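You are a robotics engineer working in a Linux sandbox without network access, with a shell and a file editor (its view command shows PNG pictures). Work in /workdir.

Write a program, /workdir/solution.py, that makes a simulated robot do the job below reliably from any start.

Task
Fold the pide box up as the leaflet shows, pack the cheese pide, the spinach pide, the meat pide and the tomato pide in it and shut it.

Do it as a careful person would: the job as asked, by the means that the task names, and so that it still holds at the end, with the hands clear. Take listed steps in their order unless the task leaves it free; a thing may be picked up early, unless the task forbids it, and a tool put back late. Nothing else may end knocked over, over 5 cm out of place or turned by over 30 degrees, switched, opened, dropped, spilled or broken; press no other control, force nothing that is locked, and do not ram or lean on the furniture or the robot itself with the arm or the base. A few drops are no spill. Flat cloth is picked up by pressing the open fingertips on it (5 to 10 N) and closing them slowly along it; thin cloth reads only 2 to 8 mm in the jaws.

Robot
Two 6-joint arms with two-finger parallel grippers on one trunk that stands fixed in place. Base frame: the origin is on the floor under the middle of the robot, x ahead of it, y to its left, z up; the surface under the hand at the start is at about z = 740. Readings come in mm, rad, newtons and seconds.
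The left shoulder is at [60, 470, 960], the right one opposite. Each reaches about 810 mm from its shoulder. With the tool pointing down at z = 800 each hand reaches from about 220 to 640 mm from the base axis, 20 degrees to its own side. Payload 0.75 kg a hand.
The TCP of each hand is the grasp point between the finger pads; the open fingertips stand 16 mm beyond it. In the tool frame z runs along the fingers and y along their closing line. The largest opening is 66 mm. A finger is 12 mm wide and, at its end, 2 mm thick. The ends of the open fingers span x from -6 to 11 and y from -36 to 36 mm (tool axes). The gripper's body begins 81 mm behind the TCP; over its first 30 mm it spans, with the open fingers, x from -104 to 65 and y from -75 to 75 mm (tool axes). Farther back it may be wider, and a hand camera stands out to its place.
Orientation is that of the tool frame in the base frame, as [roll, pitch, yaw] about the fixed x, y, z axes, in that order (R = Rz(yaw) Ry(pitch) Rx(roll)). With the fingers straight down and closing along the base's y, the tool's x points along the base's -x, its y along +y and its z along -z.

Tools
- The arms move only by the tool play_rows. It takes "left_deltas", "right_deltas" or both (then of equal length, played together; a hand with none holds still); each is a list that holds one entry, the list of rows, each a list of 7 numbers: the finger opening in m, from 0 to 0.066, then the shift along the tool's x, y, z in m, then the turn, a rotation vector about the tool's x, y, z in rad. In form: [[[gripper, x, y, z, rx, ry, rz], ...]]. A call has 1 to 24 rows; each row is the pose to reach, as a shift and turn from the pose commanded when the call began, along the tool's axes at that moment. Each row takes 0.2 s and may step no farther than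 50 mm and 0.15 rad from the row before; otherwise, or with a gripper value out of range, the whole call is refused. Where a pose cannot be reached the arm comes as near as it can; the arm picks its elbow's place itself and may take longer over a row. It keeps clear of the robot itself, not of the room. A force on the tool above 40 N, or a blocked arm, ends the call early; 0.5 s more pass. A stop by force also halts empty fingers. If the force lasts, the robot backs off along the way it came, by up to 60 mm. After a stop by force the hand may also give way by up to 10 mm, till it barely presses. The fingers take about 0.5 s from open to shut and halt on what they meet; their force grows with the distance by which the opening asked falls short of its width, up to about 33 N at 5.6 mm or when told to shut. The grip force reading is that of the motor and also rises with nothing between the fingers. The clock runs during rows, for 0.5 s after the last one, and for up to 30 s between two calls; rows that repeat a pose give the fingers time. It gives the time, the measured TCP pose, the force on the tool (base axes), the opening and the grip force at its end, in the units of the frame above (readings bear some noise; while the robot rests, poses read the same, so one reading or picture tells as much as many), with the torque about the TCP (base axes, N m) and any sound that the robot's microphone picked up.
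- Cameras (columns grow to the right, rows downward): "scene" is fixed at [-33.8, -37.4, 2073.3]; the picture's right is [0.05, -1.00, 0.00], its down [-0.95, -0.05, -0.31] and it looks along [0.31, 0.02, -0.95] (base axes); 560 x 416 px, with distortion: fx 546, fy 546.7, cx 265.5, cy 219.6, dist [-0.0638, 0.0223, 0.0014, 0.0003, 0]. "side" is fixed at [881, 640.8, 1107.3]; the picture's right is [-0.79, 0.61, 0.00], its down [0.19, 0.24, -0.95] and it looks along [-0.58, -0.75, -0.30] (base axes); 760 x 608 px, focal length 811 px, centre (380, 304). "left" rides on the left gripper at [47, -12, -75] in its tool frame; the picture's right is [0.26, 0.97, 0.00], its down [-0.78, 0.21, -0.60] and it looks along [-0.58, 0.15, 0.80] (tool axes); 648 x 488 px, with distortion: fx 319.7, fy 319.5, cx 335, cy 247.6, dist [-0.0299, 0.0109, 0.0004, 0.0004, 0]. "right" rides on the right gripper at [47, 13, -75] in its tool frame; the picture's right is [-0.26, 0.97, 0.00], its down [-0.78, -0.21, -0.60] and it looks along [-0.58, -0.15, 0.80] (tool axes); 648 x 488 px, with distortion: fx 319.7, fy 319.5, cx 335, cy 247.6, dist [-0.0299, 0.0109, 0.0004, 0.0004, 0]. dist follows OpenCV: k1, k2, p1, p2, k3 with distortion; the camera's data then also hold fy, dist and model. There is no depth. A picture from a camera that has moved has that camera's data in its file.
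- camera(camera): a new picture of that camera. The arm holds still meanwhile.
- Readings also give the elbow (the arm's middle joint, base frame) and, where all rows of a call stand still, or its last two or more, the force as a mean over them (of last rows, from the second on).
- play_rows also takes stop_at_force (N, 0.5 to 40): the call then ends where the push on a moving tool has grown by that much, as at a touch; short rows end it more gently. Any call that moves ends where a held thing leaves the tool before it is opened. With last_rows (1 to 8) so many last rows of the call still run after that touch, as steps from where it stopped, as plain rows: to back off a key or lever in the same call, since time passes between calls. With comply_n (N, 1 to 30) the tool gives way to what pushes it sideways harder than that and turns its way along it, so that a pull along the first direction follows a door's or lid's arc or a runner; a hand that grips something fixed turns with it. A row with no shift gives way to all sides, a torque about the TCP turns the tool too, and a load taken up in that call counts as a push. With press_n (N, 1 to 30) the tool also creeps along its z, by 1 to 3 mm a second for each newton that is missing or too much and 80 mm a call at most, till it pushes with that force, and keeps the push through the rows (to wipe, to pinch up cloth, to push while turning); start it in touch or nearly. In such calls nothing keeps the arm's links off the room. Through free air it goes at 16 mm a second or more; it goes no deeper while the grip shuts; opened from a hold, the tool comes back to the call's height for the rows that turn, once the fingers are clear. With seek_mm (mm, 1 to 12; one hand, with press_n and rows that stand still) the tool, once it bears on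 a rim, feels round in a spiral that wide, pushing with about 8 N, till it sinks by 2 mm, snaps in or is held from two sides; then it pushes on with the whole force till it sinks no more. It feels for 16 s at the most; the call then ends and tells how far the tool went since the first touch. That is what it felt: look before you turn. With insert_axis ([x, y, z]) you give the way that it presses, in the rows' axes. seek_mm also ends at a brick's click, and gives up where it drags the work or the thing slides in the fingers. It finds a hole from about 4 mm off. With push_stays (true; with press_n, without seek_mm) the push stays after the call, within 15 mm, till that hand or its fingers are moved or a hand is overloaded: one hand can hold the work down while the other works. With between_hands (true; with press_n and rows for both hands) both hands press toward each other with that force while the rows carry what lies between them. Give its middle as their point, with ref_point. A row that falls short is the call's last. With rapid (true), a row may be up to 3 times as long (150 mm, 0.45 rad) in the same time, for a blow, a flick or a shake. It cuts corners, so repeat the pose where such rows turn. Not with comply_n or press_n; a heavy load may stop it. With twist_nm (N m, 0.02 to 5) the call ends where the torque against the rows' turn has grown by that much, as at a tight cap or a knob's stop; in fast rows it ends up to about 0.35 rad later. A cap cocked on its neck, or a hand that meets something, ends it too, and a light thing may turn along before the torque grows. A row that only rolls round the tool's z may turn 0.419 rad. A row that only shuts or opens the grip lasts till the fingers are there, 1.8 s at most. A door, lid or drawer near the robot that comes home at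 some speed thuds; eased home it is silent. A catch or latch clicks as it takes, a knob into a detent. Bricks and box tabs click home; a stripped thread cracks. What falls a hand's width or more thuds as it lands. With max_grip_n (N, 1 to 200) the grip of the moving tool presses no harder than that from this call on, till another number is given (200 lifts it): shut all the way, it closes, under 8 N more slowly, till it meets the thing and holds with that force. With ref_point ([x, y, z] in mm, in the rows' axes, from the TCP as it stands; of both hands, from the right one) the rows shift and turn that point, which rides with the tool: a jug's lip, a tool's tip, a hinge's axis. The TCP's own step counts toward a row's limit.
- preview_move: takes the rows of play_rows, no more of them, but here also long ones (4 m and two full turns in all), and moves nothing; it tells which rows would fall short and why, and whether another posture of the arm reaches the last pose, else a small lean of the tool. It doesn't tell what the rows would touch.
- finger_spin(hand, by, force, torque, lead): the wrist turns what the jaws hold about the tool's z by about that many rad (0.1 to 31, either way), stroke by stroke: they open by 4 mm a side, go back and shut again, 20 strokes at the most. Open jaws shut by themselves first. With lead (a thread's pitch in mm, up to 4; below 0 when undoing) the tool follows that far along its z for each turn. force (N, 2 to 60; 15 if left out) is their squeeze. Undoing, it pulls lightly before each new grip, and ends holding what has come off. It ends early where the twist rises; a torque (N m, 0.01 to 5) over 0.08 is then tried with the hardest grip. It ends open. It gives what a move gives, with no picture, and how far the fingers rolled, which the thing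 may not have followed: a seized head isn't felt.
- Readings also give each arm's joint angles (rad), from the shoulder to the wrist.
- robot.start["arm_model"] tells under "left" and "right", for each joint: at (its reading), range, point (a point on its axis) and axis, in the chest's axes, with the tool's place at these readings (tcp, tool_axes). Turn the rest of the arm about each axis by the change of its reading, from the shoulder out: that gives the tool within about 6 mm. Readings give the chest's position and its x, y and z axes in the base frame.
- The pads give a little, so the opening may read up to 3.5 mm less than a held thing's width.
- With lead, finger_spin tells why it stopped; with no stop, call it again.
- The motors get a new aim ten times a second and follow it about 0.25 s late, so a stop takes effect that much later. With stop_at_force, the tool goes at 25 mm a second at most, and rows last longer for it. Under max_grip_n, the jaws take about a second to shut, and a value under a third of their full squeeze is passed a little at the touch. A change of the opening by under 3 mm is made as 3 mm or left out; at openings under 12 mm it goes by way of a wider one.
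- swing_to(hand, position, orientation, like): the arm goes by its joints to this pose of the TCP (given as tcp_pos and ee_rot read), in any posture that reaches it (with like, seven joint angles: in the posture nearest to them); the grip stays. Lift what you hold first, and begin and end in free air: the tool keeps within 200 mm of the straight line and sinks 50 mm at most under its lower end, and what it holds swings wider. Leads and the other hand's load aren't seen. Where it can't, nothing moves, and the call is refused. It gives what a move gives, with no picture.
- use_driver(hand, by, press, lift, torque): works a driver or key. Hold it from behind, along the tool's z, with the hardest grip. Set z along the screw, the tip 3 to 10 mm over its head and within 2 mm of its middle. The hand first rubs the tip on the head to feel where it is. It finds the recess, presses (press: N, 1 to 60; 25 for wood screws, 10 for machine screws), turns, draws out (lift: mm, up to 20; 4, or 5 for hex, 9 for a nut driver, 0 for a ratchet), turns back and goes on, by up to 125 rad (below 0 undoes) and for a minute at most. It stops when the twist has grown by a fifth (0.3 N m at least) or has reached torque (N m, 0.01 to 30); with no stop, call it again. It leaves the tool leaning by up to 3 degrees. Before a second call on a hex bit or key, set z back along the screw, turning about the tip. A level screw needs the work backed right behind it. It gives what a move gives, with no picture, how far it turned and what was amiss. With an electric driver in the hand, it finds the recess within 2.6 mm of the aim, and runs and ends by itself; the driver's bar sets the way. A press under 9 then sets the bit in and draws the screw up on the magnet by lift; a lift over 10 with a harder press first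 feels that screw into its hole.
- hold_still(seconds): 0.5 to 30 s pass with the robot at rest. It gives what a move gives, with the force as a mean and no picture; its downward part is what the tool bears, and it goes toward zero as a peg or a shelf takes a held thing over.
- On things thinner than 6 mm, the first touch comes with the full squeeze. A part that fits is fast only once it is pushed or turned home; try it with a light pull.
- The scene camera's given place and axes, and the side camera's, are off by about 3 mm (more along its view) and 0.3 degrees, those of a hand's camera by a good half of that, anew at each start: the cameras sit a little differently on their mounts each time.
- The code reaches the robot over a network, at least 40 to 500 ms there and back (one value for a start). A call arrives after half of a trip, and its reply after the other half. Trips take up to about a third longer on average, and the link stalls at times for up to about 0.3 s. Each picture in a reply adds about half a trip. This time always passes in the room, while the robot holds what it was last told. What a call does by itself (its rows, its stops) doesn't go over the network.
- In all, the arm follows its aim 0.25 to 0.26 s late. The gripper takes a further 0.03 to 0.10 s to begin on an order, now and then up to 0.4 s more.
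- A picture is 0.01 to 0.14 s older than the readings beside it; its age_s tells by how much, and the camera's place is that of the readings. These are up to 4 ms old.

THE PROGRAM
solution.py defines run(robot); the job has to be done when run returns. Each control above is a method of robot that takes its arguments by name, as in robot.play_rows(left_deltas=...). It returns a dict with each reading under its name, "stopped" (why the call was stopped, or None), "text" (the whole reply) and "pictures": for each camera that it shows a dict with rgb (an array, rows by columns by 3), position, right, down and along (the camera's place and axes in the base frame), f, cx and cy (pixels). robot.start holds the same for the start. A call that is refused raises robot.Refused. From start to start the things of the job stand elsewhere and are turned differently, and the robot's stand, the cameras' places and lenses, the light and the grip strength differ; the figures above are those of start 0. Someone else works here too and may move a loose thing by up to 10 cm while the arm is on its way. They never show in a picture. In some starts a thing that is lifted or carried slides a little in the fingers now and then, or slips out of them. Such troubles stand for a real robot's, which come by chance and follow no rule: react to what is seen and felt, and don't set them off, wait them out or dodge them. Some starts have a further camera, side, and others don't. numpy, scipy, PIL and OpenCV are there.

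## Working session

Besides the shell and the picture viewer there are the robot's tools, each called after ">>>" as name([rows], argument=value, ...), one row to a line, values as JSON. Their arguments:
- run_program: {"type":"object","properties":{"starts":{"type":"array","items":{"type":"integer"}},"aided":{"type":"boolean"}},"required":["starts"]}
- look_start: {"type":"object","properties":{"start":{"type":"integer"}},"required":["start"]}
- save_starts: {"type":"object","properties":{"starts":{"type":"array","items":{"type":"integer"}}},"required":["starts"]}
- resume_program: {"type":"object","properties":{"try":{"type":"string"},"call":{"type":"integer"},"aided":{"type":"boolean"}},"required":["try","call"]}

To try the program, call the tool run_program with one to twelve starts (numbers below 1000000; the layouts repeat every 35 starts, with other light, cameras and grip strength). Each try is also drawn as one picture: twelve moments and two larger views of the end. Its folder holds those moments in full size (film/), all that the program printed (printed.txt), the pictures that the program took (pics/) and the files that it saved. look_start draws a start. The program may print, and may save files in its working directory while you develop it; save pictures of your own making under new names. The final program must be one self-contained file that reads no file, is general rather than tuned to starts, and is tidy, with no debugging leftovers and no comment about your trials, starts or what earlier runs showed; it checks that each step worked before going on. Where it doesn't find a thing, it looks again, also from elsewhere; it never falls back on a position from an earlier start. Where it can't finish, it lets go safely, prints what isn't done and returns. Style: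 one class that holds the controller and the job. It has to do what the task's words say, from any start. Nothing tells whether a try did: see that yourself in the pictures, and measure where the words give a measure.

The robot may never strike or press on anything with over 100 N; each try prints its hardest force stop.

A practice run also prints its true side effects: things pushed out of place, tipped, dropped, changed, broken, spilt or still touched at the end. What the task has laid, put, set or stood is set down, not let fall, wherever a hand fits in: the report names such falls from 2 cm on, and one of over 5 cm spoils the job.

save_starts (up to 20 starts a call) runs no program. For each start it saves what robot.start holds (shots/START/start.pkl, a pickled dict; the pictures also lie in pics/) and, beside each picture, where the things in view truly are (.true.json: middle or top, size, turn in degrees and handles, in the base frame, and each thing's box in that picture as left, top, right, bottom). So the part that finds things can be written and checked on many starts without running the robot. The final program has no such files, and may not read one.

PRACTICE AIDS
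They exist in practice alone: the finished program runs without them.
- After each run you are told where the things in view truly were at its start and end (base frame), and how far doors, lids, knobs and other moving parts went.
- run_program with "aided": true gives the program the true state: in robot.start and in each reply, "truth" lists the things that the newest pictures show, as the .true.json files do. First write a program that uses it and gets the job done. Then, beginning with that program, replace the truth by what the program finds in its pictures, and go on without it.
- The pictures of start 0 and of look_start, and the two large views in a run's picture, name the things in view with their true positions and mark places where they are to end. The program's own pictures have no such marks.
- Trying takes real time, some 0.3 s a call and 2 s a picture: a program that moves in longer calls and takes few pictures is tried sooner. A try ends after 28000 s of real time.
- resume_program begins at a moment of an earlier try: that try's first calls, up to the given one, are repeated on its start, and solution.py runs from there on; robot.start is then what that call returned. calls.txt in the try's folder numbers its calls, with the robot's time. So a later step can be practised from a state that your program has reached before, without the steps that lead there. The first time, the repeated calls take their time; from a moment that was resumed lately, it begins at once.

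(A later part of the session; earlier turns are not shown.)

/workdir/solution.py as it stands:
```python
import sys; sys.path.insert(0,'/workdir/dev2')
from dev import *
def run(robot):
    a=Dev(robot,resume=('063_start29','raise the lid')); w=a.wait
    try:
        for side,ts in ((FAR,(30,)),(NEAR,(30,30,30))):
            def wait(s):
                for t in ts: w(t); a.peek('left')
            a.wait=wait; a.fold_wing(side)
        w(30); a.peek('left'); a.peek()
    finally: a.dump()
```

```bash
cd /workdir/dev2; cat arms.py; cat dev.py; cat whole.py; cat res.sh; cat o.sh
```

```text
from geo import *


class Arms:
    def start_arms(self):
        self.command = {hand: self.read_pose(hand) for hand in HANDS}
        self.aim = {hand: self.joints(hand) for hand in HANDS}
        self.asked = {hand: self.opening(hand) for hand in HANDS}
        self.load, self.trend, self.rubbing = ({hand: np.zeros(6) for hand in HANDS} for _ in range(3))
        self.clicked = False
        self.trim = {hand: np.zeros(12) for hand in HANDS}
        self.trim_doubt = {hand: np.diag((vec(6, 6, 6, 10, 10, 5, 1, 5, 4, 2, 2, 1, 1, 3, 2, 1, 1, 1) / 1000) ** 2)
                           for hand in HANDS}

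    def read_pose(self, hand):
        return vec(*self.reply[hand + '_tcp_pos']), Rotation.from_euler('xyz', self.reply[hand + '_ee_rot']).as_matrix()

    def joints(self, hand):
        q = np.array(self.reply[hand + '_joint angles'])[[0, 1, 3, 4, 5, 6]] * JOINT_SIGN[hand]
        return (q + nudged(hand, q, *self.read_pose(hand))) / 2

    def opening(self, hand):
        return self.reply[hand + '_finger_gap']

    def pose(self, hand):
        return forward(hand, self.joints(hand) + self.error(hand))

    def goal(self, hand):
        return forward(hand, self.aim[hand] + self.error(hand))

    def force(self, hand):
        """The force on the fingers in the box's frame, with the joints' friction taken out."""
        slope = jacobian(hand, self.joints(hand))
        torques = slope.T @ np.r_[self.reply[hand + '_wrist_force'], self.reply[hand + '_torque']] + FRICTION * self.rubbing[hand]
        weight = 1 / (0.4 * FRICTION + 0.1)
        return np.linalg.lstsq(slope[:3].T * weight[:, None], torques * weight, rcond=None)[0] @ self.box_frame()[1]

    def fingertip(self, hand, finger=0):
        """Where a fingertip, or the middle between the two, is in the box's frame."""
        (position, tool), (origin, axes) = self.pose(hand), self.box_frame()
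        return (position + tool @ (TIP + vec(0, finger * self.opening(hand) / 2, 0)) - origin) @ axes

    def waypoint(self, tip, tool, opening, finger=0, push=(0, 0, 0)):
        """The pose, opening and load that put a fingertip, or the middle between the two, at a point of the box's frame."""
        origin, axes = self.box_frame()
        tool, force = axes @ tool, axes @ vec(*push)
        arm = tool @ (TIP + vec(0, finger * opening / 2, 0))
        return origin + axes @ vec(*tip) - arm, tool, opening, np.r_[force, np.cross(arm, force) / 1000]

    def line(self, hand, waypoints, pace=35, spin=7):
        """A path of straight pieces, with at most pace mm and spin degrees to a row."""
        path, last = [], (*self.goal(hand), self.asked[hand], self.load[hand])
        for waypoint in waypoints:
            shift, swing = waypoint[0] - last[0], rotvec(last[1].T @ waypoint[1])
            size = max(np.linalg.norm(shift) / pace, np.degrees(np.linalg.norm(swing)) / spin,
                       np.linalg.norm(waypoint[3] - last[3]) / 6, 0.5)
            for t in steps(0, 1, 1 / size):
                q = inverse(hand, last[0] + t * shift, last[1] @ turn(t * swing)) - self.error(hand)
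                path.append((q, last[2] + t * (waypoint[2] - last[2]), last[3] + t * (waypoint[3] - last[3])))
            last = waypoint
        return path

    def arc(self, hand, waypoint):
        """A path through free air that is straight in the joints."""
        first, last = self.aim[hand], inverse(hand, *waypoint[:2]) - self.error(hand)
        size = max(np.linalg.norm(waypoint[0] - self.goal(hand)[0]) / 40, np.abs(last - first).max() / 0.125, 0.5)
        return [(first + t * (last - first), waypoint[2], NO_LOAD) for t in steps(0, 1, 1 / size)]

    def commands(self, hand, path):
        """The poses to command for a path, allowing for sag, friction and load."""
        poses, self.trend[hand] = [], np.zeros(6)
        for q, opening, load in path:
            give = jacobian(hand, q).T @ load / STIFFNESS
            step = np.clip((q - self.aim[hand]) / 0.0015, -1, 1)
            if step.any() or not self.trend[hand].any():
                self.trend[hand] = step + (1 - np.abs(step)) * np.clip(give / 0.008, -1, 1)
            self.aim[hand], self.asked[hand], self.load[hand] = q, opening, load
            sag, band = slack(hand, q)
            q = q + give - sag - self.trim[hand][:6] + (band + self.trim[hand][6:]) * self.trend[hand]
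            self.check(hand, q, opening)  #dev
            q[2] = max(q[2], STRAIGHTEST)
            poses.append((*forward(hand, q), opening))
        return poses

    def play(self, paths, free=False, rest=0, carrying=False, **options):
        """Plays the hands' paths together; free ones touch nothing. False if what was being carried is lost.

        The robot also stops when card passes out from between the jaws; the paths then go on."""
        length = max(map(len, paths.values())) + rest
        poses = {hand: self.commands(hand, path + path[-1:] * (length - len(path))) for hand, path in paths.items()}
        before = {hand: self.joints(hand) for hand in paths}
        rows, restarts = [{hand: poses[hand][i] for hand in paths} for i in range(length)], 0
        while rows:
            rows = self.within_limits(rows)
            count = -(-len(rows) // -(-len(rows) // 24))
            stopped = self.send(rows[:count], options)
            if stopped and 'left the tool' in stopped and not carrying and restarts < 5:
                count, restarts = int(re.search(r'\d+|$', stopped)[0] or count) - 1, restarts + 1
            elif stopped:
                for hand in paths:
                    self.aim[hand], self.load[hand] = self.joints(hand), NO_LOAD
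                self.require(carrying and 'left the tool' in stopped, stopped)
                return False
            rows = rows[count:]
        for hand in paths:
            moved = np.abs(self.joints(hand) - before[hand])
            kept = self.rubbing[hand] * (self.rubbing[hand] * self.trend[hand] > 0)
            self.rubbing[hand] = np.where(moved > 0.002, self.trend[hand], kept)
            self.log_move(hand, moved, free)  #dev
            if free:
                self.learn(hand, moved)
        return True

    def within_limits(self, targets):
        """Rows that lead through these poses in steps that the robot accepts."""
        rows, last = [], self.command
        for target in targets:
            moves = {hand: (pose[0] - last[hand][0], rotvec(last[hand][1].T @ pose[1])) for hand, pose in target.items()}
            size = max(max(np.linalg.norm(shift) / 49, np.linalg.norm(swing) / 0.147, 0.5) for shift, swing in moves.values())
            rows += [{hand: (last[hand][0] + t * shift, last[hand][1] @ turn(t * swing), target[hand][2])
                      for hand, (shift, swing) in moves.items()} for t in steps(0, 1, 1 / size)]
            last = target
        return rows

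    def send(self, rows, options):
        """One call of play_rows. Gives the reason if it ended early."""
        deltas = {}
        for hand in rows[0]:
            position, tool = self.command[hand]
            deltas[hand + '_deltas'] = [[[float(np.clip(row[hand][2], 0, 66)) / 1000, *(row[hand][0] - position) @ tool / 1000,
                                          *rotvec(tool.T @ row[hand][1])] for row in rows]]
            self.command[hand] = rows[-1][hand][:2]
            spread = np.eye(18)
            spread[:3, 3:6] = np.cross(np.eye(3), self.command[hand][0] - position).T / 1000
            self.trim_doubt[hand] = spread @ self.trim_doubt[hand] @ spread.T
        self.hear(self.robot.play_rows(**deltas, **options))
        stopped = self.reply['stopped']
        if stopped or 'out of reach' in self.reply['text']:
            for hand in HANDS if stopped else rows[0]:
                self.command[hand] = self.read_pose(hand)
                self.trim_doubt[hand][:6, :6] += LOST_COMMAND / 25
            for hand in set(HANDS) - set(rows[0]):
                if stopped and self.load[hand].any():
                    self.play({hand: [(self.aim[hand], self.asked[hand], self.load[hand])]})
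        return stopped

    def hear(self, reply):
        self.reply = reply
        self.clicked = self.clicked or 'click' in reply['text']
        self.log_call()  #dev

    def learn(self, hand, moved):
        """Corrects the record of the commanded pose, and the sag and friction, from where a free move ended."""
        q, doubt = self.joints(hand), self.trim_doubt[hand]
        miss = q - self.aim[hand]
        doubt[6:12, 6:12] += np.diag(vec(0.5, 2, 2, 0.5, 1, 0.5) / 1000) ** 2 * min(1, moved[:3].max() / 0.3)
        slope = np.c_[np.linalg.pinv(jacobian(hand, q), 0.01), np.eye(6), -np.diag(self.trend[hand])]
        sliding = (moved > 0.004) & (np.abs(self.trend[hand]) > 0.99)
        noise = np.diag(np.where(sliding, vec(1.5, 1.5, 2, 3, 2.5, 3), vec(4, 15, 10, 5, 6, 5)) / 1000) ** 2
        idle = vec(0, 0, 0, 1, 0, -np.cos(q[4])) * 0.004 / (np.sin(q[4]) ** 2 + 0.02)
        noise += np.outer(idle, idle)
        if miss @ np.linalg.solve(slope @ doubt @ slope.T + noise, miss) > 30:
            doubt[:6, :6] += LOST_COMMAND
            self.note('   lost command', hand, miss * 1000)  #dev
        gain = doubt @ slope.T @ np.linalg.inv(slope @ doubt @ slope.T + noise)
        change, (position, tool) = gain @ miss, self.command[hand]
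        self.trim_doubt[hand] = doubt - gain @ slope @ doubt
        self.command[hand] = position + change[:3] * 1000, turn(change[3:6]) @ tool
        self.trim[hand] = self.trim[hand] + change[6:]

    def move(self, hand, waypoints, pace=35, spin=7, **options):
        return self.play({hand: self.line(hand, waypoints, pace, spin)}, **options)

    def wait(self, seconds):
        self.hear(self.robot.hold_still(seconds=seconds))

    def wait_until(self, condition, seconds):
        for _ in range(seconds // 3):
            if not condition():
                self.wait(3)

    def fly(self, hand, waypoint):
        return self.play({hand: self.arc(hand, waypoint)}, free=True)

    def settle(self, hand, waypoint):
        """Goes to a waypoint through free air, and once more if the hand is not quite there."""
        self.move(hand, [waypoint], 15, free=True)
        for _ in range(2):
            self.note('      settle', hand, self.pose(hand)[0] - waypoint[0])  #dev
            if np.linalg.norm(self.pose(hand)[0] - waypoint[0]) < 1.3:
                break
            self.aim[hand] = self.joints(hand)
            self.move(hand, [waypoint], free=True)

    def withdrawal(self, hand, height, opening=None):
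        """A path that takes the load off a hand and then raises it."""
        position, tool = self.goal(hand)
        if self.load[hand].any():
            position = self.pose(hand)[0]
        rises = [(rise, self.asked[hand]) for rise in (0, min(12, height), min(24, height))]
        return self.line(hand, [(position + rise * UP, tool, opening, NO_LOAD)
                                for rise, opening in rises + [(height, self.asked[hand] if opening is None else opening)]])

    def lift(self, hand, height, opening=None):
        self.play({hand: self.withdrawal(hand, height, opening)}, free=height > 30)
"""Development harness: logging, marks, dry runs."""
import pickle, copy, time, os, traceback
from geo import *
from arms import Arms
from eyes import Eyes
from job import Job
np.set_printoptions(precision=1,suppress=True,linewidth=220)
TRUE={n:'pide box '+n.replace('near','left').replace('far','right').replace('wing','lid wing').replace('flap','lid flap') for n in CREASES}
SHORT={n:''.join(w[0] for w in n.split()) for n in CREASES}|{'front wall':'FW','wall top':'WT','inner wall':'IW','back wall':'BW','lid':'LID','flap':'FLAP'}
def true_box(seen):
    folds={n:seen[t]['now'] for n,t in TRUE.items() if t in seen}
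    P=[(spot(n,folds,*(PANELS[n][3].min(0)+PANELS[n][3].max(0))/2)[:2],seen[t]['centre'][:2]) for n,t in TRUE.items() if t in seen and (PANELS[n][0]=='base' or PANELS[n][0] in folds) and 'wing' not in n and 'inner' not in n]
    if 'pide box' in seen: P.append(((0,0),seen['pide box']['centre'][:2]))
    if len(P)<4: return (vec(*seen['pide box']['centre'][:2],seen['pide box']['yaw']) if 'pide box' in seen else None),folds
    A,B=(np.array(x,float) for x in zip(*P)); H=(A-A.mean(0)).T@(B-B.mean(0)); y=np.degrees(np.arctan2(H[0,1]-H[1,0],H[0,0]+H[1,1]))
    return vec(*(B.mean(0)-about('z',y)[:2,:2]@A.mean(0)),y),folds
class Dev(Job,Arms,Eyes):
    KEEP=('robot','out','marks','pics','debug','moves','way_back')
    def __init__(s,robot,resume=None):
        s.out=open('out.txt','w',buffering=1); s.marks={}; s.pics=[]; s.moves=[]; s.n=0; s.seen={}; s.flags={}; s.robot=robot
        if resume:
            s.__dict__.update(pickle.load(open(f'/workdir/runs/{resume[0]}/marks.pkl','rb'))[resume[1]])
            s.way_back=None; s.__dict__.setdefault('holding',None); s.__dict__.setdefault('creasing',())
        else: Job.__init__(s,robot)
    def note(s,*a): print(f'[{s.n} {s.reply["time_s"]:.0f}s]',*a,file=s.out)
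    def log_call(s):
        s.n+=1; r=s.reply
        extra=[l for l in r['text'].split('\n') if not l.split(':')[0] in r and 'allow a turn' not in l and 'stops so far' not in l]
        extra+=[f'{k}: {v}' for k,v in r.items() if 'sound' in k or 'heard' in k or 'click' in str(v)[:80]]
        if extra or r['stopped']: s.note('   !!',r['stopped'],extra)
    def log_picture(s,camera,reply):
        s.n+=1; s.seen={t['name']:t for t in (reply.get('truth') or [])}
        s.pics.append(dict(camera=camera,n=s.n,picture=reply['pictures'][camera],seen=s.seen,vars=s.snapshot()))
    def log_move(s,h,moved,free):
        s.moves.append(dict(n=s.n,hand=h,aim=s.aim[h].copy(),q=s.joints(h),trend=s.trend[h].copy(),trim=s.trim[h].copy(),moved=moved,free=free,load=s.load[h].copy(),cmd=inverse(h,*s.command[h]),wrench=np.r_[s.reply[h+'_wrist_force'],s.reply[h+'_torque']]))
    SKIP=()
    def brief(s,f): return ' '.join(f'{SHORT[n]}{a:.0f}' for n,a in f.items() if abs(a)>1.5 and SHORT[n] not in s.SKIP)
    def truth(s):
        box,folds=true_box(s.seen); return box,s.brief(folds)
    def log_fit(s,p,state,doubt,found,missed,good):
        box,folds=s.truth(); c=p['camera']; d=''
        if c in HANDS:
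            def rel(st): P,R=forward(c,p['joints']+s.error(c,st)); o,B=s.box_frame(st); return B.T@(P+R@TIP-o)
            d=f'tip {rel(state)} moved {rel(state)-rel(s.state)}'
        s.note('  see',c,'ok' if good else 'BAD',f'{found.sum()}/{missed.sum()}',d,'box',state[BOX],'' if box is None else f'err {state[BOX]-box}',s.brief(s.folds(state)),'| true',folds)
        px,f,m,_=s.debug; im=p['rgb'].copy()
        for u,ff,mm in zip(px,f,m): cv2.circle(im,tuple(np.rint(u).astype(int)),2,(0,0,255) if ff else (255,0,0) if mm else (255,255,0),-1)
        cv2.imwrite(f'fit_{s.n:03d}_{c}.jpg',im[:,:,::-1])
    def peek(s,camera='scene'):
        s.log_picture(camera,s.robot.camera(camera=camera)); b=s.seen.get('pide box'); s.note('  peek',camera,*s.truth(),b and b['tilt'] or '')
    def probe(s,camera):
        keep=copy.deepcopy((s.state,s.doubt,s.seen_from)); s.loosen(3,1); s.look(camera); s.state,s.doubt,s.seen_from=keep
    def log_pide(s,p,kind,likeness,place,floor):
        t=s.seen.get(kind+' pide'); e=''
        if t: e=place-vec(*t['centre'][:2],t['yaw']-90); e[2]=(e[2]+90)%180-90
        s.note('  pide',kind,p['camera'],f'{likeness:.2f} floor {floor:.0f}',place,'in box',s.in_tray(place),'err',e,t and (t['foot_top_z'],t['tilt']))
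    def pides(s,camera='scene'):
        s.log_picture(camera,s.robot.camera(camera=camera)); b,_=true_box(s.seen)
        for k in FILLINGS:
            t=s.seen.get(k+' pide')
            if t and b is not None and abs(t['centre'][0]-b[0])<130: s.note('   true',k,(vec(*t['centre'])-(*b[:2],TABLE))@about('z',b[2]),'yaw',round((t['yaw']-b[2])%180-90),'tilt',t['tilt'],'box',b)
    def status(s,h,f=0,tag=''):
        (p,R),(g,G),B=s.pose(h),s.goal(h),s.box_frame()[1]
        s.note(tag,h,'tip',s.fingertip(h,f),'err',(p-g)@B,'rot',np.degrees(rotvec(R@G.T))@B,'F',s.force(h),'gap',s.opening(h))
    def check(s,h,q,g):
        a=s.aim[h]; bad=[]
        if min(q[2],a[2])<.72: bad.append(f'reach {q[2]:.2f}')
        if abs(a[3])>2.8 or abs(a[5])>2.9 or not .25<a[4]<2.1 or a[1]>1.2: bad.append(f'joints {np.round(a,2).tolist()}')
        P,R=s.goal(h)
        G=np.array([[x*(1-t)+X*t,y*(g/2+2+20*t),16-62*t] for t in np.linspace(0,1,8) for x,X in ((-1,-27),(10,21)) for y in (-1,1)]+[[x,y,z] for x in (-104,-55) for y in (-22,22) for z in (-98,-135)]+[[x,y,z] for x in (45,65) for y in (-24,24) for z in (-76,-95)]+[[x,y,z] for x in (-30,14) for y in (-max(52,42+g/2),max(52,42+g/2)) for z in (-70,-105)]+[[5,y*(g/2+40),-45] for y in (-1,1)])@R.T+P
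        d=np.hypot(np.clip(G[:,0]-178,0,None),np.clip(G[:,2]-838,0,None)).min()
        if d<10: bad.append(f'stand {d:.0f}')
        if G[32:,2].min()<752: bad.append(f'table {G[32:,2].min()-740:.0f}')
        def balls(k):
            P,R=s.goal(k); return [(P+R@c,r) for c,r in gripper_balls(s.asked[k])]+[(P-R[:,2]*z,r) for z,r in ((115,38),(150,45),(200,52))]
        d=min(np.linalg.norm(c-C)-r-R for c,r in balls('left') for C,R in balls('right'))
        if d<15: bad.append(f'hands {d:.0f}')
        for b in bad:
            k=(s.n,h,b.split()[0])
            if k not in s.flags: s.flags[k]=b; s.note('   CHECK',h,b,'line',[f.lineno for f in traceback.extract_stack() if f.filename.endswith('job.py')])
    def snapshot(s): return copy.deepcopy({k:v for k,v in s.__dict__.items() if k not in s.KEEP and k!='reply'}|{'reply':{k:v for k,v in s.reply.items() if k!='pictures'}})
    def mark(s,name='end'): s.marks[name]=s.snapshot(); s.note('MARK',name,s.n)
    def dump(s):
        s.mark(); pickle.dump(s.moves,open('moves.pkl','wb')); pickle.dump(s.pics,open('pics.pkl','wb')); pickle.dump(s.marks,open('marks.pkl','wb'))
    def go(s,first,last=None):
        plan=s.plan(); names=[p[0] for p in plan]; i=[first in n for n in names].index(True); k=[last in n for n in names].index(True)+1 if last else None
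        s.plan=lambda:plan[i:k]; s.KEEP+=('plan',); s.work()
import sys; sys.path.insert(0,'/workdir/dev2')
from dev import *
def run(robot):
    a=Dev(robot)
    try: a.work()
    finally: a.dump()
#!/bin/bash
# res.sh TRY MARK FIRST [LAST]
cat > /workdir/solution.py <<EOT
import sys; sys.path.insert(0,'/workdir/dev2')
from dev import *
def run(robot):
    a=Dev(robot,resume=('$1','$2'))
    try: a.go('$3','$4')
    finally: a.dump()
EOT
grep "MARK $2" /workdir/runs/$1/out.txt
#!/bin/bash
# o.sh START [pattern]: the last run's log
d=$(ls -d /workdir/runs/*_start$1 | tail -1); echo $d; grep -E "${2:-.}" $d/out.txt | sed "s/  */ /g; s/\[ /[/g; s/'//g; s/; the commanded pose is now the measured one//" | cut -c1-${3:-190}
```

```bash
cd /workdir/dev2; sed -n 1,420p job.py
```

```text
from geo import *


class Job:
    def __init__(self, robot):
        self.robot, self.reply = robot, robot.start
        self.holding, self.way_back, self.creasing = None, None, ()
        self.start_arms()
        self.start_estimate()

    def plan(self):
        sides = (FAR, NEAR)
        return [('find the blank', self.find_blank), ('calibrate the hands', self.calibrate),
                *((f'fold the {named(side, "side")} and its front ear', self.fold_side, side) for side in sides),
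                ('fold and lock the front wall', self.close_front),
                *((f'fold the {named(side, "back ear")}', self.fold_back_ear, side) for side in sides),
                ('raise the lid', self.raise_lid),
                *((f'fold the {named(side, "wing")}', self.fold_wing, side) for side in sides),
                ('fold the flap', self.fold_flap),
                *((f'pack the {kind} pide', self.pack, kind) for kind in FILLINGS),
                ('see all pides in the tray', self.count_pides),
                ('shut the lid', self.shut_lid)]

    def work(self):
        plan = self.plan()
        while plan and self.insist(*plan[0]):
            plan.pop(0)
        print('Not done: ' + '; '.join(name for name, *_ in plan) if plan else 'The box is folded, packed and shut.')

    def insist(self, name, step, *arguments):
        """Does a step. After a setback it lets go, takes stock and tries again."""
        self.creasing = ()
        for _ in range(ATTEMPTS):
            try:
                step(*arguments)
                self.mark(name)  #dev
                return True
            except (RuntimeError, self.robot.Refused) as trouble:
                print(f'Could not {name}: {trouble}')
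                self.note('SETBACK', name, trouble)  #dev
                self.stand_clear()
                self.review()
                self.mark(f'setback {self.n}')  #dev
        return False

    def require(self, condition, trouble):
        if not condition:
            raise RuntimeError(trouble)

    def stand_clear(self):
        """Puts back what is being carried, lets go of the box and takes both hands away."""
        def backing(hand, back, rise):
            position, tool = self.pose(hand)
            position = position - back * tool[:, 2]
            position[2] += np.clip(TABLE + 240 - position[2], 0, rise)
            return self.line(hand, [(position, tool, max(self.opening(hand), 24 * (rise > 0)), NO_LOAD)], 20)
        if self.way_back:
            with suppress(RuntimeError, self.robot.Refused):
                self.set_down(*self.way_back)
        self.holding = self.way_back = None
        for back, rise in ((0, 0), (0, 2), (40, 15), (0, 130)):
            with suppress(RuntimeError, self.robot.Refused):
                self.play({hand: backing(hand, back, rise) for hand in HANDS}, max_grip_n=200)
        with suppress(RuntimeError, self.robot.Refused):
            self.park(*HANDS)

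    def park(self, *hands):
        self.play({hand: self.arc(hand, PARKED[hand]) for hand in hands}, free=True)

    # Looking

    def picture(self, camera):
        reply = self.robot.camera(camera=camera)
        self.log_picture(camera, reply)  #dev
        return self.prepare(camera, reply['pictures'][camera])

    def viewpoints(self):
        """Pictures of the table: the scene's, then those of each hand from several places above it."""
        yield self.picture('scene')
        for hand in HANDS:
            for aside in (300, 90):
                self.fly(hand, (vec(330, -SIGN[hand] * aside, TABLE + 270), DOWN, 66))
                yield self.picture(hand)
            self.park(hand)

    def absorb(self, picture, reach=0, span=10):
        """Takes a picture into the estimate if the blank shows in it within reach of where it is expected."""
        start = self.sweep(picture, reach, reach / 5) if reach else self.state
        state, doubt, found, missed = self.fit(picture, start, span)
        good = found >= 15 and missed < 0.2 * found
        self.log_fit(picture, state, doubt, found, missed, good)  #dev
        if good:
            self.state, self.doubt = state, doubt
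        return good

    def look(self, camera, reach=0, span=10):
        return self.absorb(self.picture(camera), reach, span)

    def loosen(self, shift, spin):
        """Allows for the blank having slid by about so many mm and degrees."""
        self.doubt[BOX, BOX] += np.diag(vec(shift, shift, spin) ** 2)

    def judge(self, picture, guesses, span):
        """Adopts the guess at some fold angles that a picture bears out best; the first has the benefit of the doubt."""
        before, verdicts = (self.state, self.doubt), []
        for guess in guesses:
            self.state, self.doubt = before[0].copy(), before[1].copy()
            for crease, angle in guess.items():
                self.expect(crease, angle, 8)
            _, _, found, missed = self.fit(picture, self.state, span)
            verdicts.append((found - 2 * missed + 20 * (not verdicts), self.state, self.doubt))
        self.note('  judge', [v[0] for v in verdicts])  #dev
        _, self.state, self.doubt = max(verdicts, key=lambda verdict: verdict[0])
        self.absorb(picture, span=span)

    def stands(self, angles):
        return all(abs(self.folds()[crease] - angle) < 24 for crease, angle in angles.items())

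    def confirm(self, camera, angles, span=15):
        """Looks whether creases have come to these angles or stand as they did before."""
        self.judge(self.picture(camera), (angles, {crease: self.folds()[crease] for crease in angles}), span)
        self.require(self.stands(angles), 'the fold has not held')

    def was_moved(self):
        """Whether the box is no longer where it was; if so, the estimate follows it."""
        picture, state, doubt = self.picture('scene'), self.state.copy(), self.doubt.copy()
        place = self.sweep(picture, 115, 24)[BOX]
        self.note('  swept', place - state[BOX])  #dev
        if apart(place, state[BOX]) > 9:
            self.forget(BOX, (20, 20, 6), place)
            if self.absorb(picture, span=7) and apart(self.state[BOX], state[BOX]) > 7:
                return True
            self.state, self.doubt = state, doubt
        return False

    def check_place(self):
        self.require(not self.was_moved(), 'the box has been moved')

    def review(self):
        """Finds the box again, and the angles of the creases that were being worked."""
        self.was_moved()
        self.loosen(3, 1.5)
        picture = self.picture('scene')
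        for crease in self.creasing:
            self.judge(picture, [{crease: angle} for angle in (self.folds()[crease], 0, 30, 60, 88)], 7)

    def find_blank(self):
        self.forget(BOX, (100, 100, 30), WORK_MIDDLE)
        self.require(any(self.absorb(picture, 170, 7) for picture in self.viewpoints()), 'it is not in sight')

    def calibrate(self):
        """Shows the blank to both hand cameras from several sides, to find where the hands truly are."""
        pictures, centre = {hand: [] for hand in HANDS}, self.state[BOX][1]
        for x, aside, height, tilt, lean, roll in SURVEY:
            poses = {hand: (vec(x, k * max(k * centre + 120 + k * 60, 50) + k * aside, TABLE + height),
                            tilted(-k * tilt, lean, k * roll), 66) for hand, k in zip(HANDS, (1, -1))}
            self.play({hand: self.arc(hand, poses[hand]) for hand in HANDS}, free=True)
            for hand in HANDS:
                pictures[hand].append(self.picture(hand))
        self.check_place()
        for hand in HANDS:
            self.sight_fingers(hand, pictures[hand] + [self.robot.start['pictures'][hand]])
        doubt = self.doubt.copy()
        for reach in (90, 0):
            self.doubt = doubt.copy()
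            used = [[self.absorb(picture, reach, 15) for picture in pair] for pair in zip(*pictures.values())]
        self.require(np.sum(used, 0).min() >= 2, 'the blank does not show well enough')

    # Moving and holding the box

    def bring(self, goal, slack):
        if apart(goal, self.state[BOX]) > slack:
            if self.folds()['inner wall'] < 75:
                self.shove(goal)
            else:
                self.drag(goal)
                self.let_go('right')
            self.require(apart(goal, self.state[BOX]) < 20, 'the box has not slid to its place')

    def shove(self, goal):
        """Slides the blank to a place and turn under a fingertip of each hand."""
        spots, fingers = {'left': vec(20, 215, CARD), 'right': vec(20, -110, CARD)}, {'left': 1, 'right': -1}
        if self.folds()['front wall'] > 20:
            spots['right'][1] = -25
        origin, axes = self.box_frame()
        for point in spots.values():
            point += axes[0] * max(0, 280 - origin[0] - axes[0] @ point)
            point[0] = min(point[0], 85)

        def pressing(hand, height=0, push=(0, 0, 0)):
            tool = self.box_frame()[1].T @ tilted(-20 * fingers[hand])
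            return self.waypoint(spots[hand] + height * UP, tool, 66, fingers[hand], push)
        self.play({hand: self.arc(hand, pressing(hand, 70)) for hand in HANDS}, free=True)
        self.check_place()
        for hand in HANDS:
            self.look(hand)
        self.play({hand: self.line(hand, [pressing(hand, 8)], 20) for hand in HANDS}, free=True)
        self.play({hand: self.line(hand, [pressing(hand, 0, -8 * UP)], 4) for hand in HANDS})
        for _ in range(4):
            start, miss = self.state[BOX].copy(), goal - self.state[BOX]
            if apart(goal, start) < 4:
                break
            spots = {hand: self.fingertip(hand, fingers[hand]) for hand in HANDS}
            shift = vec(*miss[:2], 0) @ about('z', start[2])
            waypoints = {hand: [] for hand in HANDS}
            for t in steps(0, 1, 8 / np.linalg.norm(miss * (1, 1, 3))):
                self.state[BOX] = start + t * miss
                for hand in HANDS:
                    drag = unit((shift + np.radians(miss[2]) * np.cross(UP, spots[hand])) * (1, 1, 0))
                    waypoints[hand].append(pressing(hand, 0, 4 * drag - 8 * UP))
            self.play({hand: self.line(hand, waypoints[hand]) for hand in HANDS})
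            self.loosen(12, 4)
            self.look('scene', 30, 5)
            for hand in HANDS:
                self.look(hand)
        self.play({hand: self.withdrawal(hand, 70) for hand in HANDS}, free=True)
        self.loosen(2, 1)

    def hold(self, hand, x, y, tool, force=14):
        """Presses the blank to the table with the closed fingertips."""
        tip = vec(x, y, CARD + 1)
        self.fly(hand, self.waypoint(tip + 75 * UP, tool, 0))
        self.check_place()
        self.move(hand, [self.waypoint(tip + 10 * UP, tool, 0)], 20, free=True)
        self.move(hand, [self.waypoint(tip, tool, 0, push=-force * UP)], 4)
        self.status(hand, 0, 'holds')  #dev
        self.require(self.fingertip(hand)[2] < 15, 'the hand has not come down on the base')

    def drag(self, goal):
        """Takes the tray by its front wall and slides it to a place and turn. The right hand keeps its hold."""
        def astride(height, opening, push=(0, 0, 0)):
            return self.waypoint((20, -83, height), DOWN, opening, push=push)
        self.fly('right', astride(110, 66))
        self.check_place()
        self.look('right')
        self.move('right', [astride(66, 34), astride(29, 34)], 20, free=True)
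        self.move('right', [astride(29, 0)], rest=1)
        self.status('right', 0, 'has front wall')  #dev
        self.require(5 < self.opening('right') < 14, 'the front wall is not in the jaws')
        start, miss, waypoints = self.state[BOX].copy(), goal - self.state[BOX], []
        for t in steps(0, 1, 12 / max(12, np.linalg.norm(miss * (1, 1, 4)))):
            self.state[BOX] = start + t * miss
            waypoints.append(astride(29, 0))
        self.move('right', waypoints + [astride(29, 0, -5 * UP)])
        self.loosen(4, 2)
        self.holding = 'wall'

    def hold_base(self):
        """Has the right hand press the tray down while the left works on the lid."""
        if self.holding == 'wall':
            self.let_go('right')
        if self.holding != 'base':
            self.bring(REAR_WORK_PLACE, 20)
            self.hold('right', 0, 0, tilted(18))
            self.holding = 'base'

    def let_go(self, hand):
        self.move(hand, [(*self.pose(hand), opening, NO_LOAD) for opening in (0, 0, 24, 24)])
        self.lift(hand, 70, 66)
        self.holding = None
        self.look(hand)

    def check_pinch(self, hand, panel):
        self.status(hand, 0, 'pinches ' + panel)  #dev
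        self.require(0.8 < self.opening(hand) < 10, f'the {panel} is not in the jaws')

    # Getting hold of a panel that lies flat

    def prise(self, hand, panel, x, lean, peak):
        """Makes the edge of a flat panel stand off the table."""
        _, way, edge = extent(panel)
        for low, shift in NIPS:
            if self.folds()[panel] < 11:
                self.nip(hand, panel, x, lean, peak, low, shift)
            self.move(hand, [self.waypoint((x, edge + 10 * way, 45), tilted(-35 * way, lean), 66, way)], free=True)
            self.expect(panel, sprung(peak) / 2, 12)
            if any(self.look(hand, span=span) for span in (32, 22)) and self.folds()[panel] >= 11:
                return
        raise RuntimeError(f'the {panel} stays flat')

    def nip(self, hand, panel, x, lean, peak, low, shift):
        """Nips a panel between its edge and the card behind its crease, and bends it up."""
        crease, way, edge = extent(panel)
        heel, rest = vec(x, crease - way * min(63 - abs(edge - crease), 5), CARD), sprung(peak)

        def spanning(angle, spare, height=0):
            chord = spot(panel, {panel: angle}, x, edge, low - CARD / 2) - heel
            tool = tilted(way * np.degrees(np.arctan2(chord[2], way * chord[1])), lean)
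            span = min(66, np.linalg.norm(chord) + max(spare, 0))
            tip = heel + vec(0, way * shift, 5 * abs(cos_sin(lean)[1]) + height)
            position, tool, _, load = self.waypoint(tip, tool, span, -way, -20 * UP * (height == 0))
            return position, tool, span + min(spare, 0), load
        self.fly(hand, spanning(0, 30, 70))
        self.look(hand)
        self.move(hand, [spanning(0, 3, 25)], 20, free=True)
        self.look(hand)
        self.settle(hand, spanning(0, 3, 7))
        self.move(hand, [spanning(0, 3, 0.5), spanning(0, 3)], 4)
        self.status(hand, -way, 'heel')  #dev
        self.move(hand, [spanning(0, 0), spanning(0, -7)], rest=2, max_grip_n=14)
        self.status(hand, -way, 'nipped')  #dev
        self.move(hand, [spanning(angle, -7) for angle in steps(0, peak, 4)])
        self.status(hand, -way, 'peak'); self.peek(hand)  #dev
        self.move(hand, [spanning(angle, -7) for angle in steps(peak, rest + 3, 5)] + [spanning(rest, spare) for spare in (-1, 4)],
                  max_grip_n=200)
        self.lift(hand, 35, 66)
        self.loosen(4, 2)

    def scoop(self, hand, panel, x, lean, depth, pinch=True):
        """Slips a finger under a raised edge, ever deeper as it lifts it, and closes the jaws on the panel."""
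        _, way, edge = extent(panel)
        tool, height = tilted(-35 * way, lean), spot(panel, self.folds(), x, edge, -CARD / 2)[2]

        def rim(angle):
            return spot(panel, bent(panel, angle), x, edge, -CARD / 2)

        def under(angle, opening, back=0):
            room = (rim(angle)[2] - 2.5 - 5 * abs(cos_sin(lean)[1])) / -tool[2, 2]
            return self.waypoint(rim(angle) + min(depth, room) * tool[:, 2] + vec(0, way * back, 0), tool, opening, way)

        def jaws(angle):
            cos, sin = cos_sin(angle + 35)
            return (depth * cos + 3) / sin + 7 if pinch else 50
        rest = min(range(60), key=lambda angle: abs(rim(angle)[2] - height))
        position, *others = under(rest, 45, 12)
        self.move(hand, [(position + 25 * UP, *others)], free=True)
        self.move(hand, [(position, *others)], 10, free=True)
        self.status(hand, way, 'before edge')  #dev
        self.move(hand, [under(rest, 42)] + [under(angle, jaws(angle)) for angle in steps(rest, 55, 7)], 8)
        if pinch:
            self.move(hand, [(*under(55, CARD)[:2], 0, NO_LOAD)], rest=1)
            self.check_pinch(hand, panel)

    # The folds

    def fold_side(self, side):
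        """Raises a side wall by its front ear, creases it past upright, and turns the ear in."""
        hand, wall, ear = 'right', named(side, 'side'), named(side, 'front ear')
        inward, upright = (20, 84) if side == NEAR else (8, 90)
        self.creasing, folded = (wall, ear), {wall: 87, ear: 84}
        if self.stands(folded):
            return
        self.require(self.folds()[wall] < 20, 'the wall is stuck half way')

        def held(raised, turned, swung=upright, opening=0, pull=0, back=0):
            folds = {wall: raised, ear: turned}
            axes, (cos, sin) = placed(ear, folds)[1], cos_sin(swung)
            tool = aligned(axes[:, 2], axes @ vec(side * sin, -cos, 0))
            grip = spot(ear, folds, side * (136 - 6 * cos_sin(inward)[1]), extent(ear)[2] + 8)
            push = pull * placed(wall, {wall: raised + 0.7 * turned})[1][:, 2]
            return self.waypoint(grip + (6 - back) * tool[:, 2], tool, opening, push=push)

        def creasing(first, last, size):
            return [held(angle, min(0, 2 * (137 - angle))) for angle in steps(first, last, size)]
        self.bring(WORK_PLACE[side], 0)
        self.hold('left', -52 * side, 28, tilted(-32))
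        self.mark('holding for ' + wall)  #dev
        self.prise(hand, ear, 131 * side, -side * inward, 46)
        self.scoop(hand, ear, 136 * side, -side * inward, 14)
        self.move(hand, [held(angle, 55, np.interp(angle, (0, 85), (-inward, upright)), pull=5) for angle in steps(0, 85, 5)],
                  max_grip_n=16)
        self.check_pinch(hand, ear)
        self.move(hand, [held(93 - angle / 7, angle) for angle in steps(55, 0, 7)] + creasing(93, 148, 5), max_grip_n=200)
        self.wait(10)
        self.move(hand, creasing(148, 90, 6) + [held(max(86, 90 - angle / 8), angle) for angle in steps(0, 158, 8)], spin=8.3)
        self.check_pinch(hand, ear)
        self.move(hand, [held(np.interp(angle, (88, 120), (91, 86)), angle) for angle in steps(158, 88, 8)]
                  + [held(91, 88, opening=16, back=back) for back in (0, 0, 60)], spin=8.3)
        self.loosen(3, 1.5)
        self.lift('left', 70, 66)
        self.confirm('right', folded)
        self.look('left', span=15)

    def close_front(self):
        self.creasing = ('front wall', 'inner wall')
        self.bring(WORK_PLACE[NEAR], 20)
        self.hold('left', -10, 70, tilted(-45), 22)
        self.mark('holding for front')  #dev
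        if self.folds()['front wall'] < 20:
            self.crease_front()
        self.roll_front()
        self.seat_tabs()

    def crease_front(self):
        """Creases the front wall and its inner wall."""
        hand, panel, x, depth = 'right', 'inner wall', 28, 14

        def held(wall, hem, strain=0, opening=0, back=0):
            tool = tilted(90 - wall - hem)
            return self.waypoint(spot(panel, hemmed(wall, hem), x, extent(panel)[2] + depth) - back * tool[:, 2], tool, opening,
                                 push=strain * (9 * tool[:, 1] + 5 * tool[:, 2]))
        self.prise(hand, panel, x, 0, 52)
        self.scoop(hand, panel, x, 0, depth)
        self.move(hand, [held(34 - 8 * t, 21 + 89 * t, min(1, 3 * t) * 0.7) for t in steps(0, 1, 0.09)])
        self.status(hand, 0, 'hemmed'); self.peek(hand)  #dev
        self.move(hand, [held(wall, 136 - wall) for wall in steps(26, 82, 7)], rest=3)
        self.check_pinch(hand, panel)
        self.move(hand, [held(wall, 54) for wall in steps(82, 38, 7)] + [held(38, 54, 0, 14, back) for back in (0, 0, depth + 25)])
        self.peek(hand)  #dev
        for crease, angle in hemmed(38, 56).items():
            self.expect(crease, angle)
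        self.mark('creased front')  #dev

    def roll_front(self):
        """Stands the front wall up with one finger and rolls its inner wall over the ears with the other."""
        hand, panel, x = 'right', 'inner wall', 36

        def raising(wall, back=0, height=0):
            folds, tool = {'front wall': wall}, tilted(np.interp(wall, (40, 80), (50, 66)))
            return self.waypoint(spot('front wall', folds, x, -122, -CARD / 2) - back * tool[:, 2] + height * UP, tool, 66, -1,
                                 placed('front wall', folds)[1][:, 2] * np.interp(wall, (30, 80), (0, 6)))

        def rolling(hem):
            folds = hemmed(89, hem)
            tip = spot(panel, folds, x, extent(panel)[2] + 7, -CARD / 2)
            span = tip[1:] - (-88.5, np.interp(hem, (55, 95, 125, 180), (38, 29, 19, 15)))
            tilt = min(np.degrees(np.arctan2(span[1], span[0])), 0.7 * (178 - hem))
            push = placed(panel, folds)[1][:, 2] * np.interp(hem, (50, 100, 130, 170), (0, 6, 5, 0))
            return self.waypoint(tip, tilted(tilt), span[0] / cos_sin(tilt)[0] - np.interp(hem, (90, 150), (0, 2)), 1,
                                 push + vec(0, np.interp(hem, (50, 100, 130, 170), (5, 5, 7, 3)), 0))
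```

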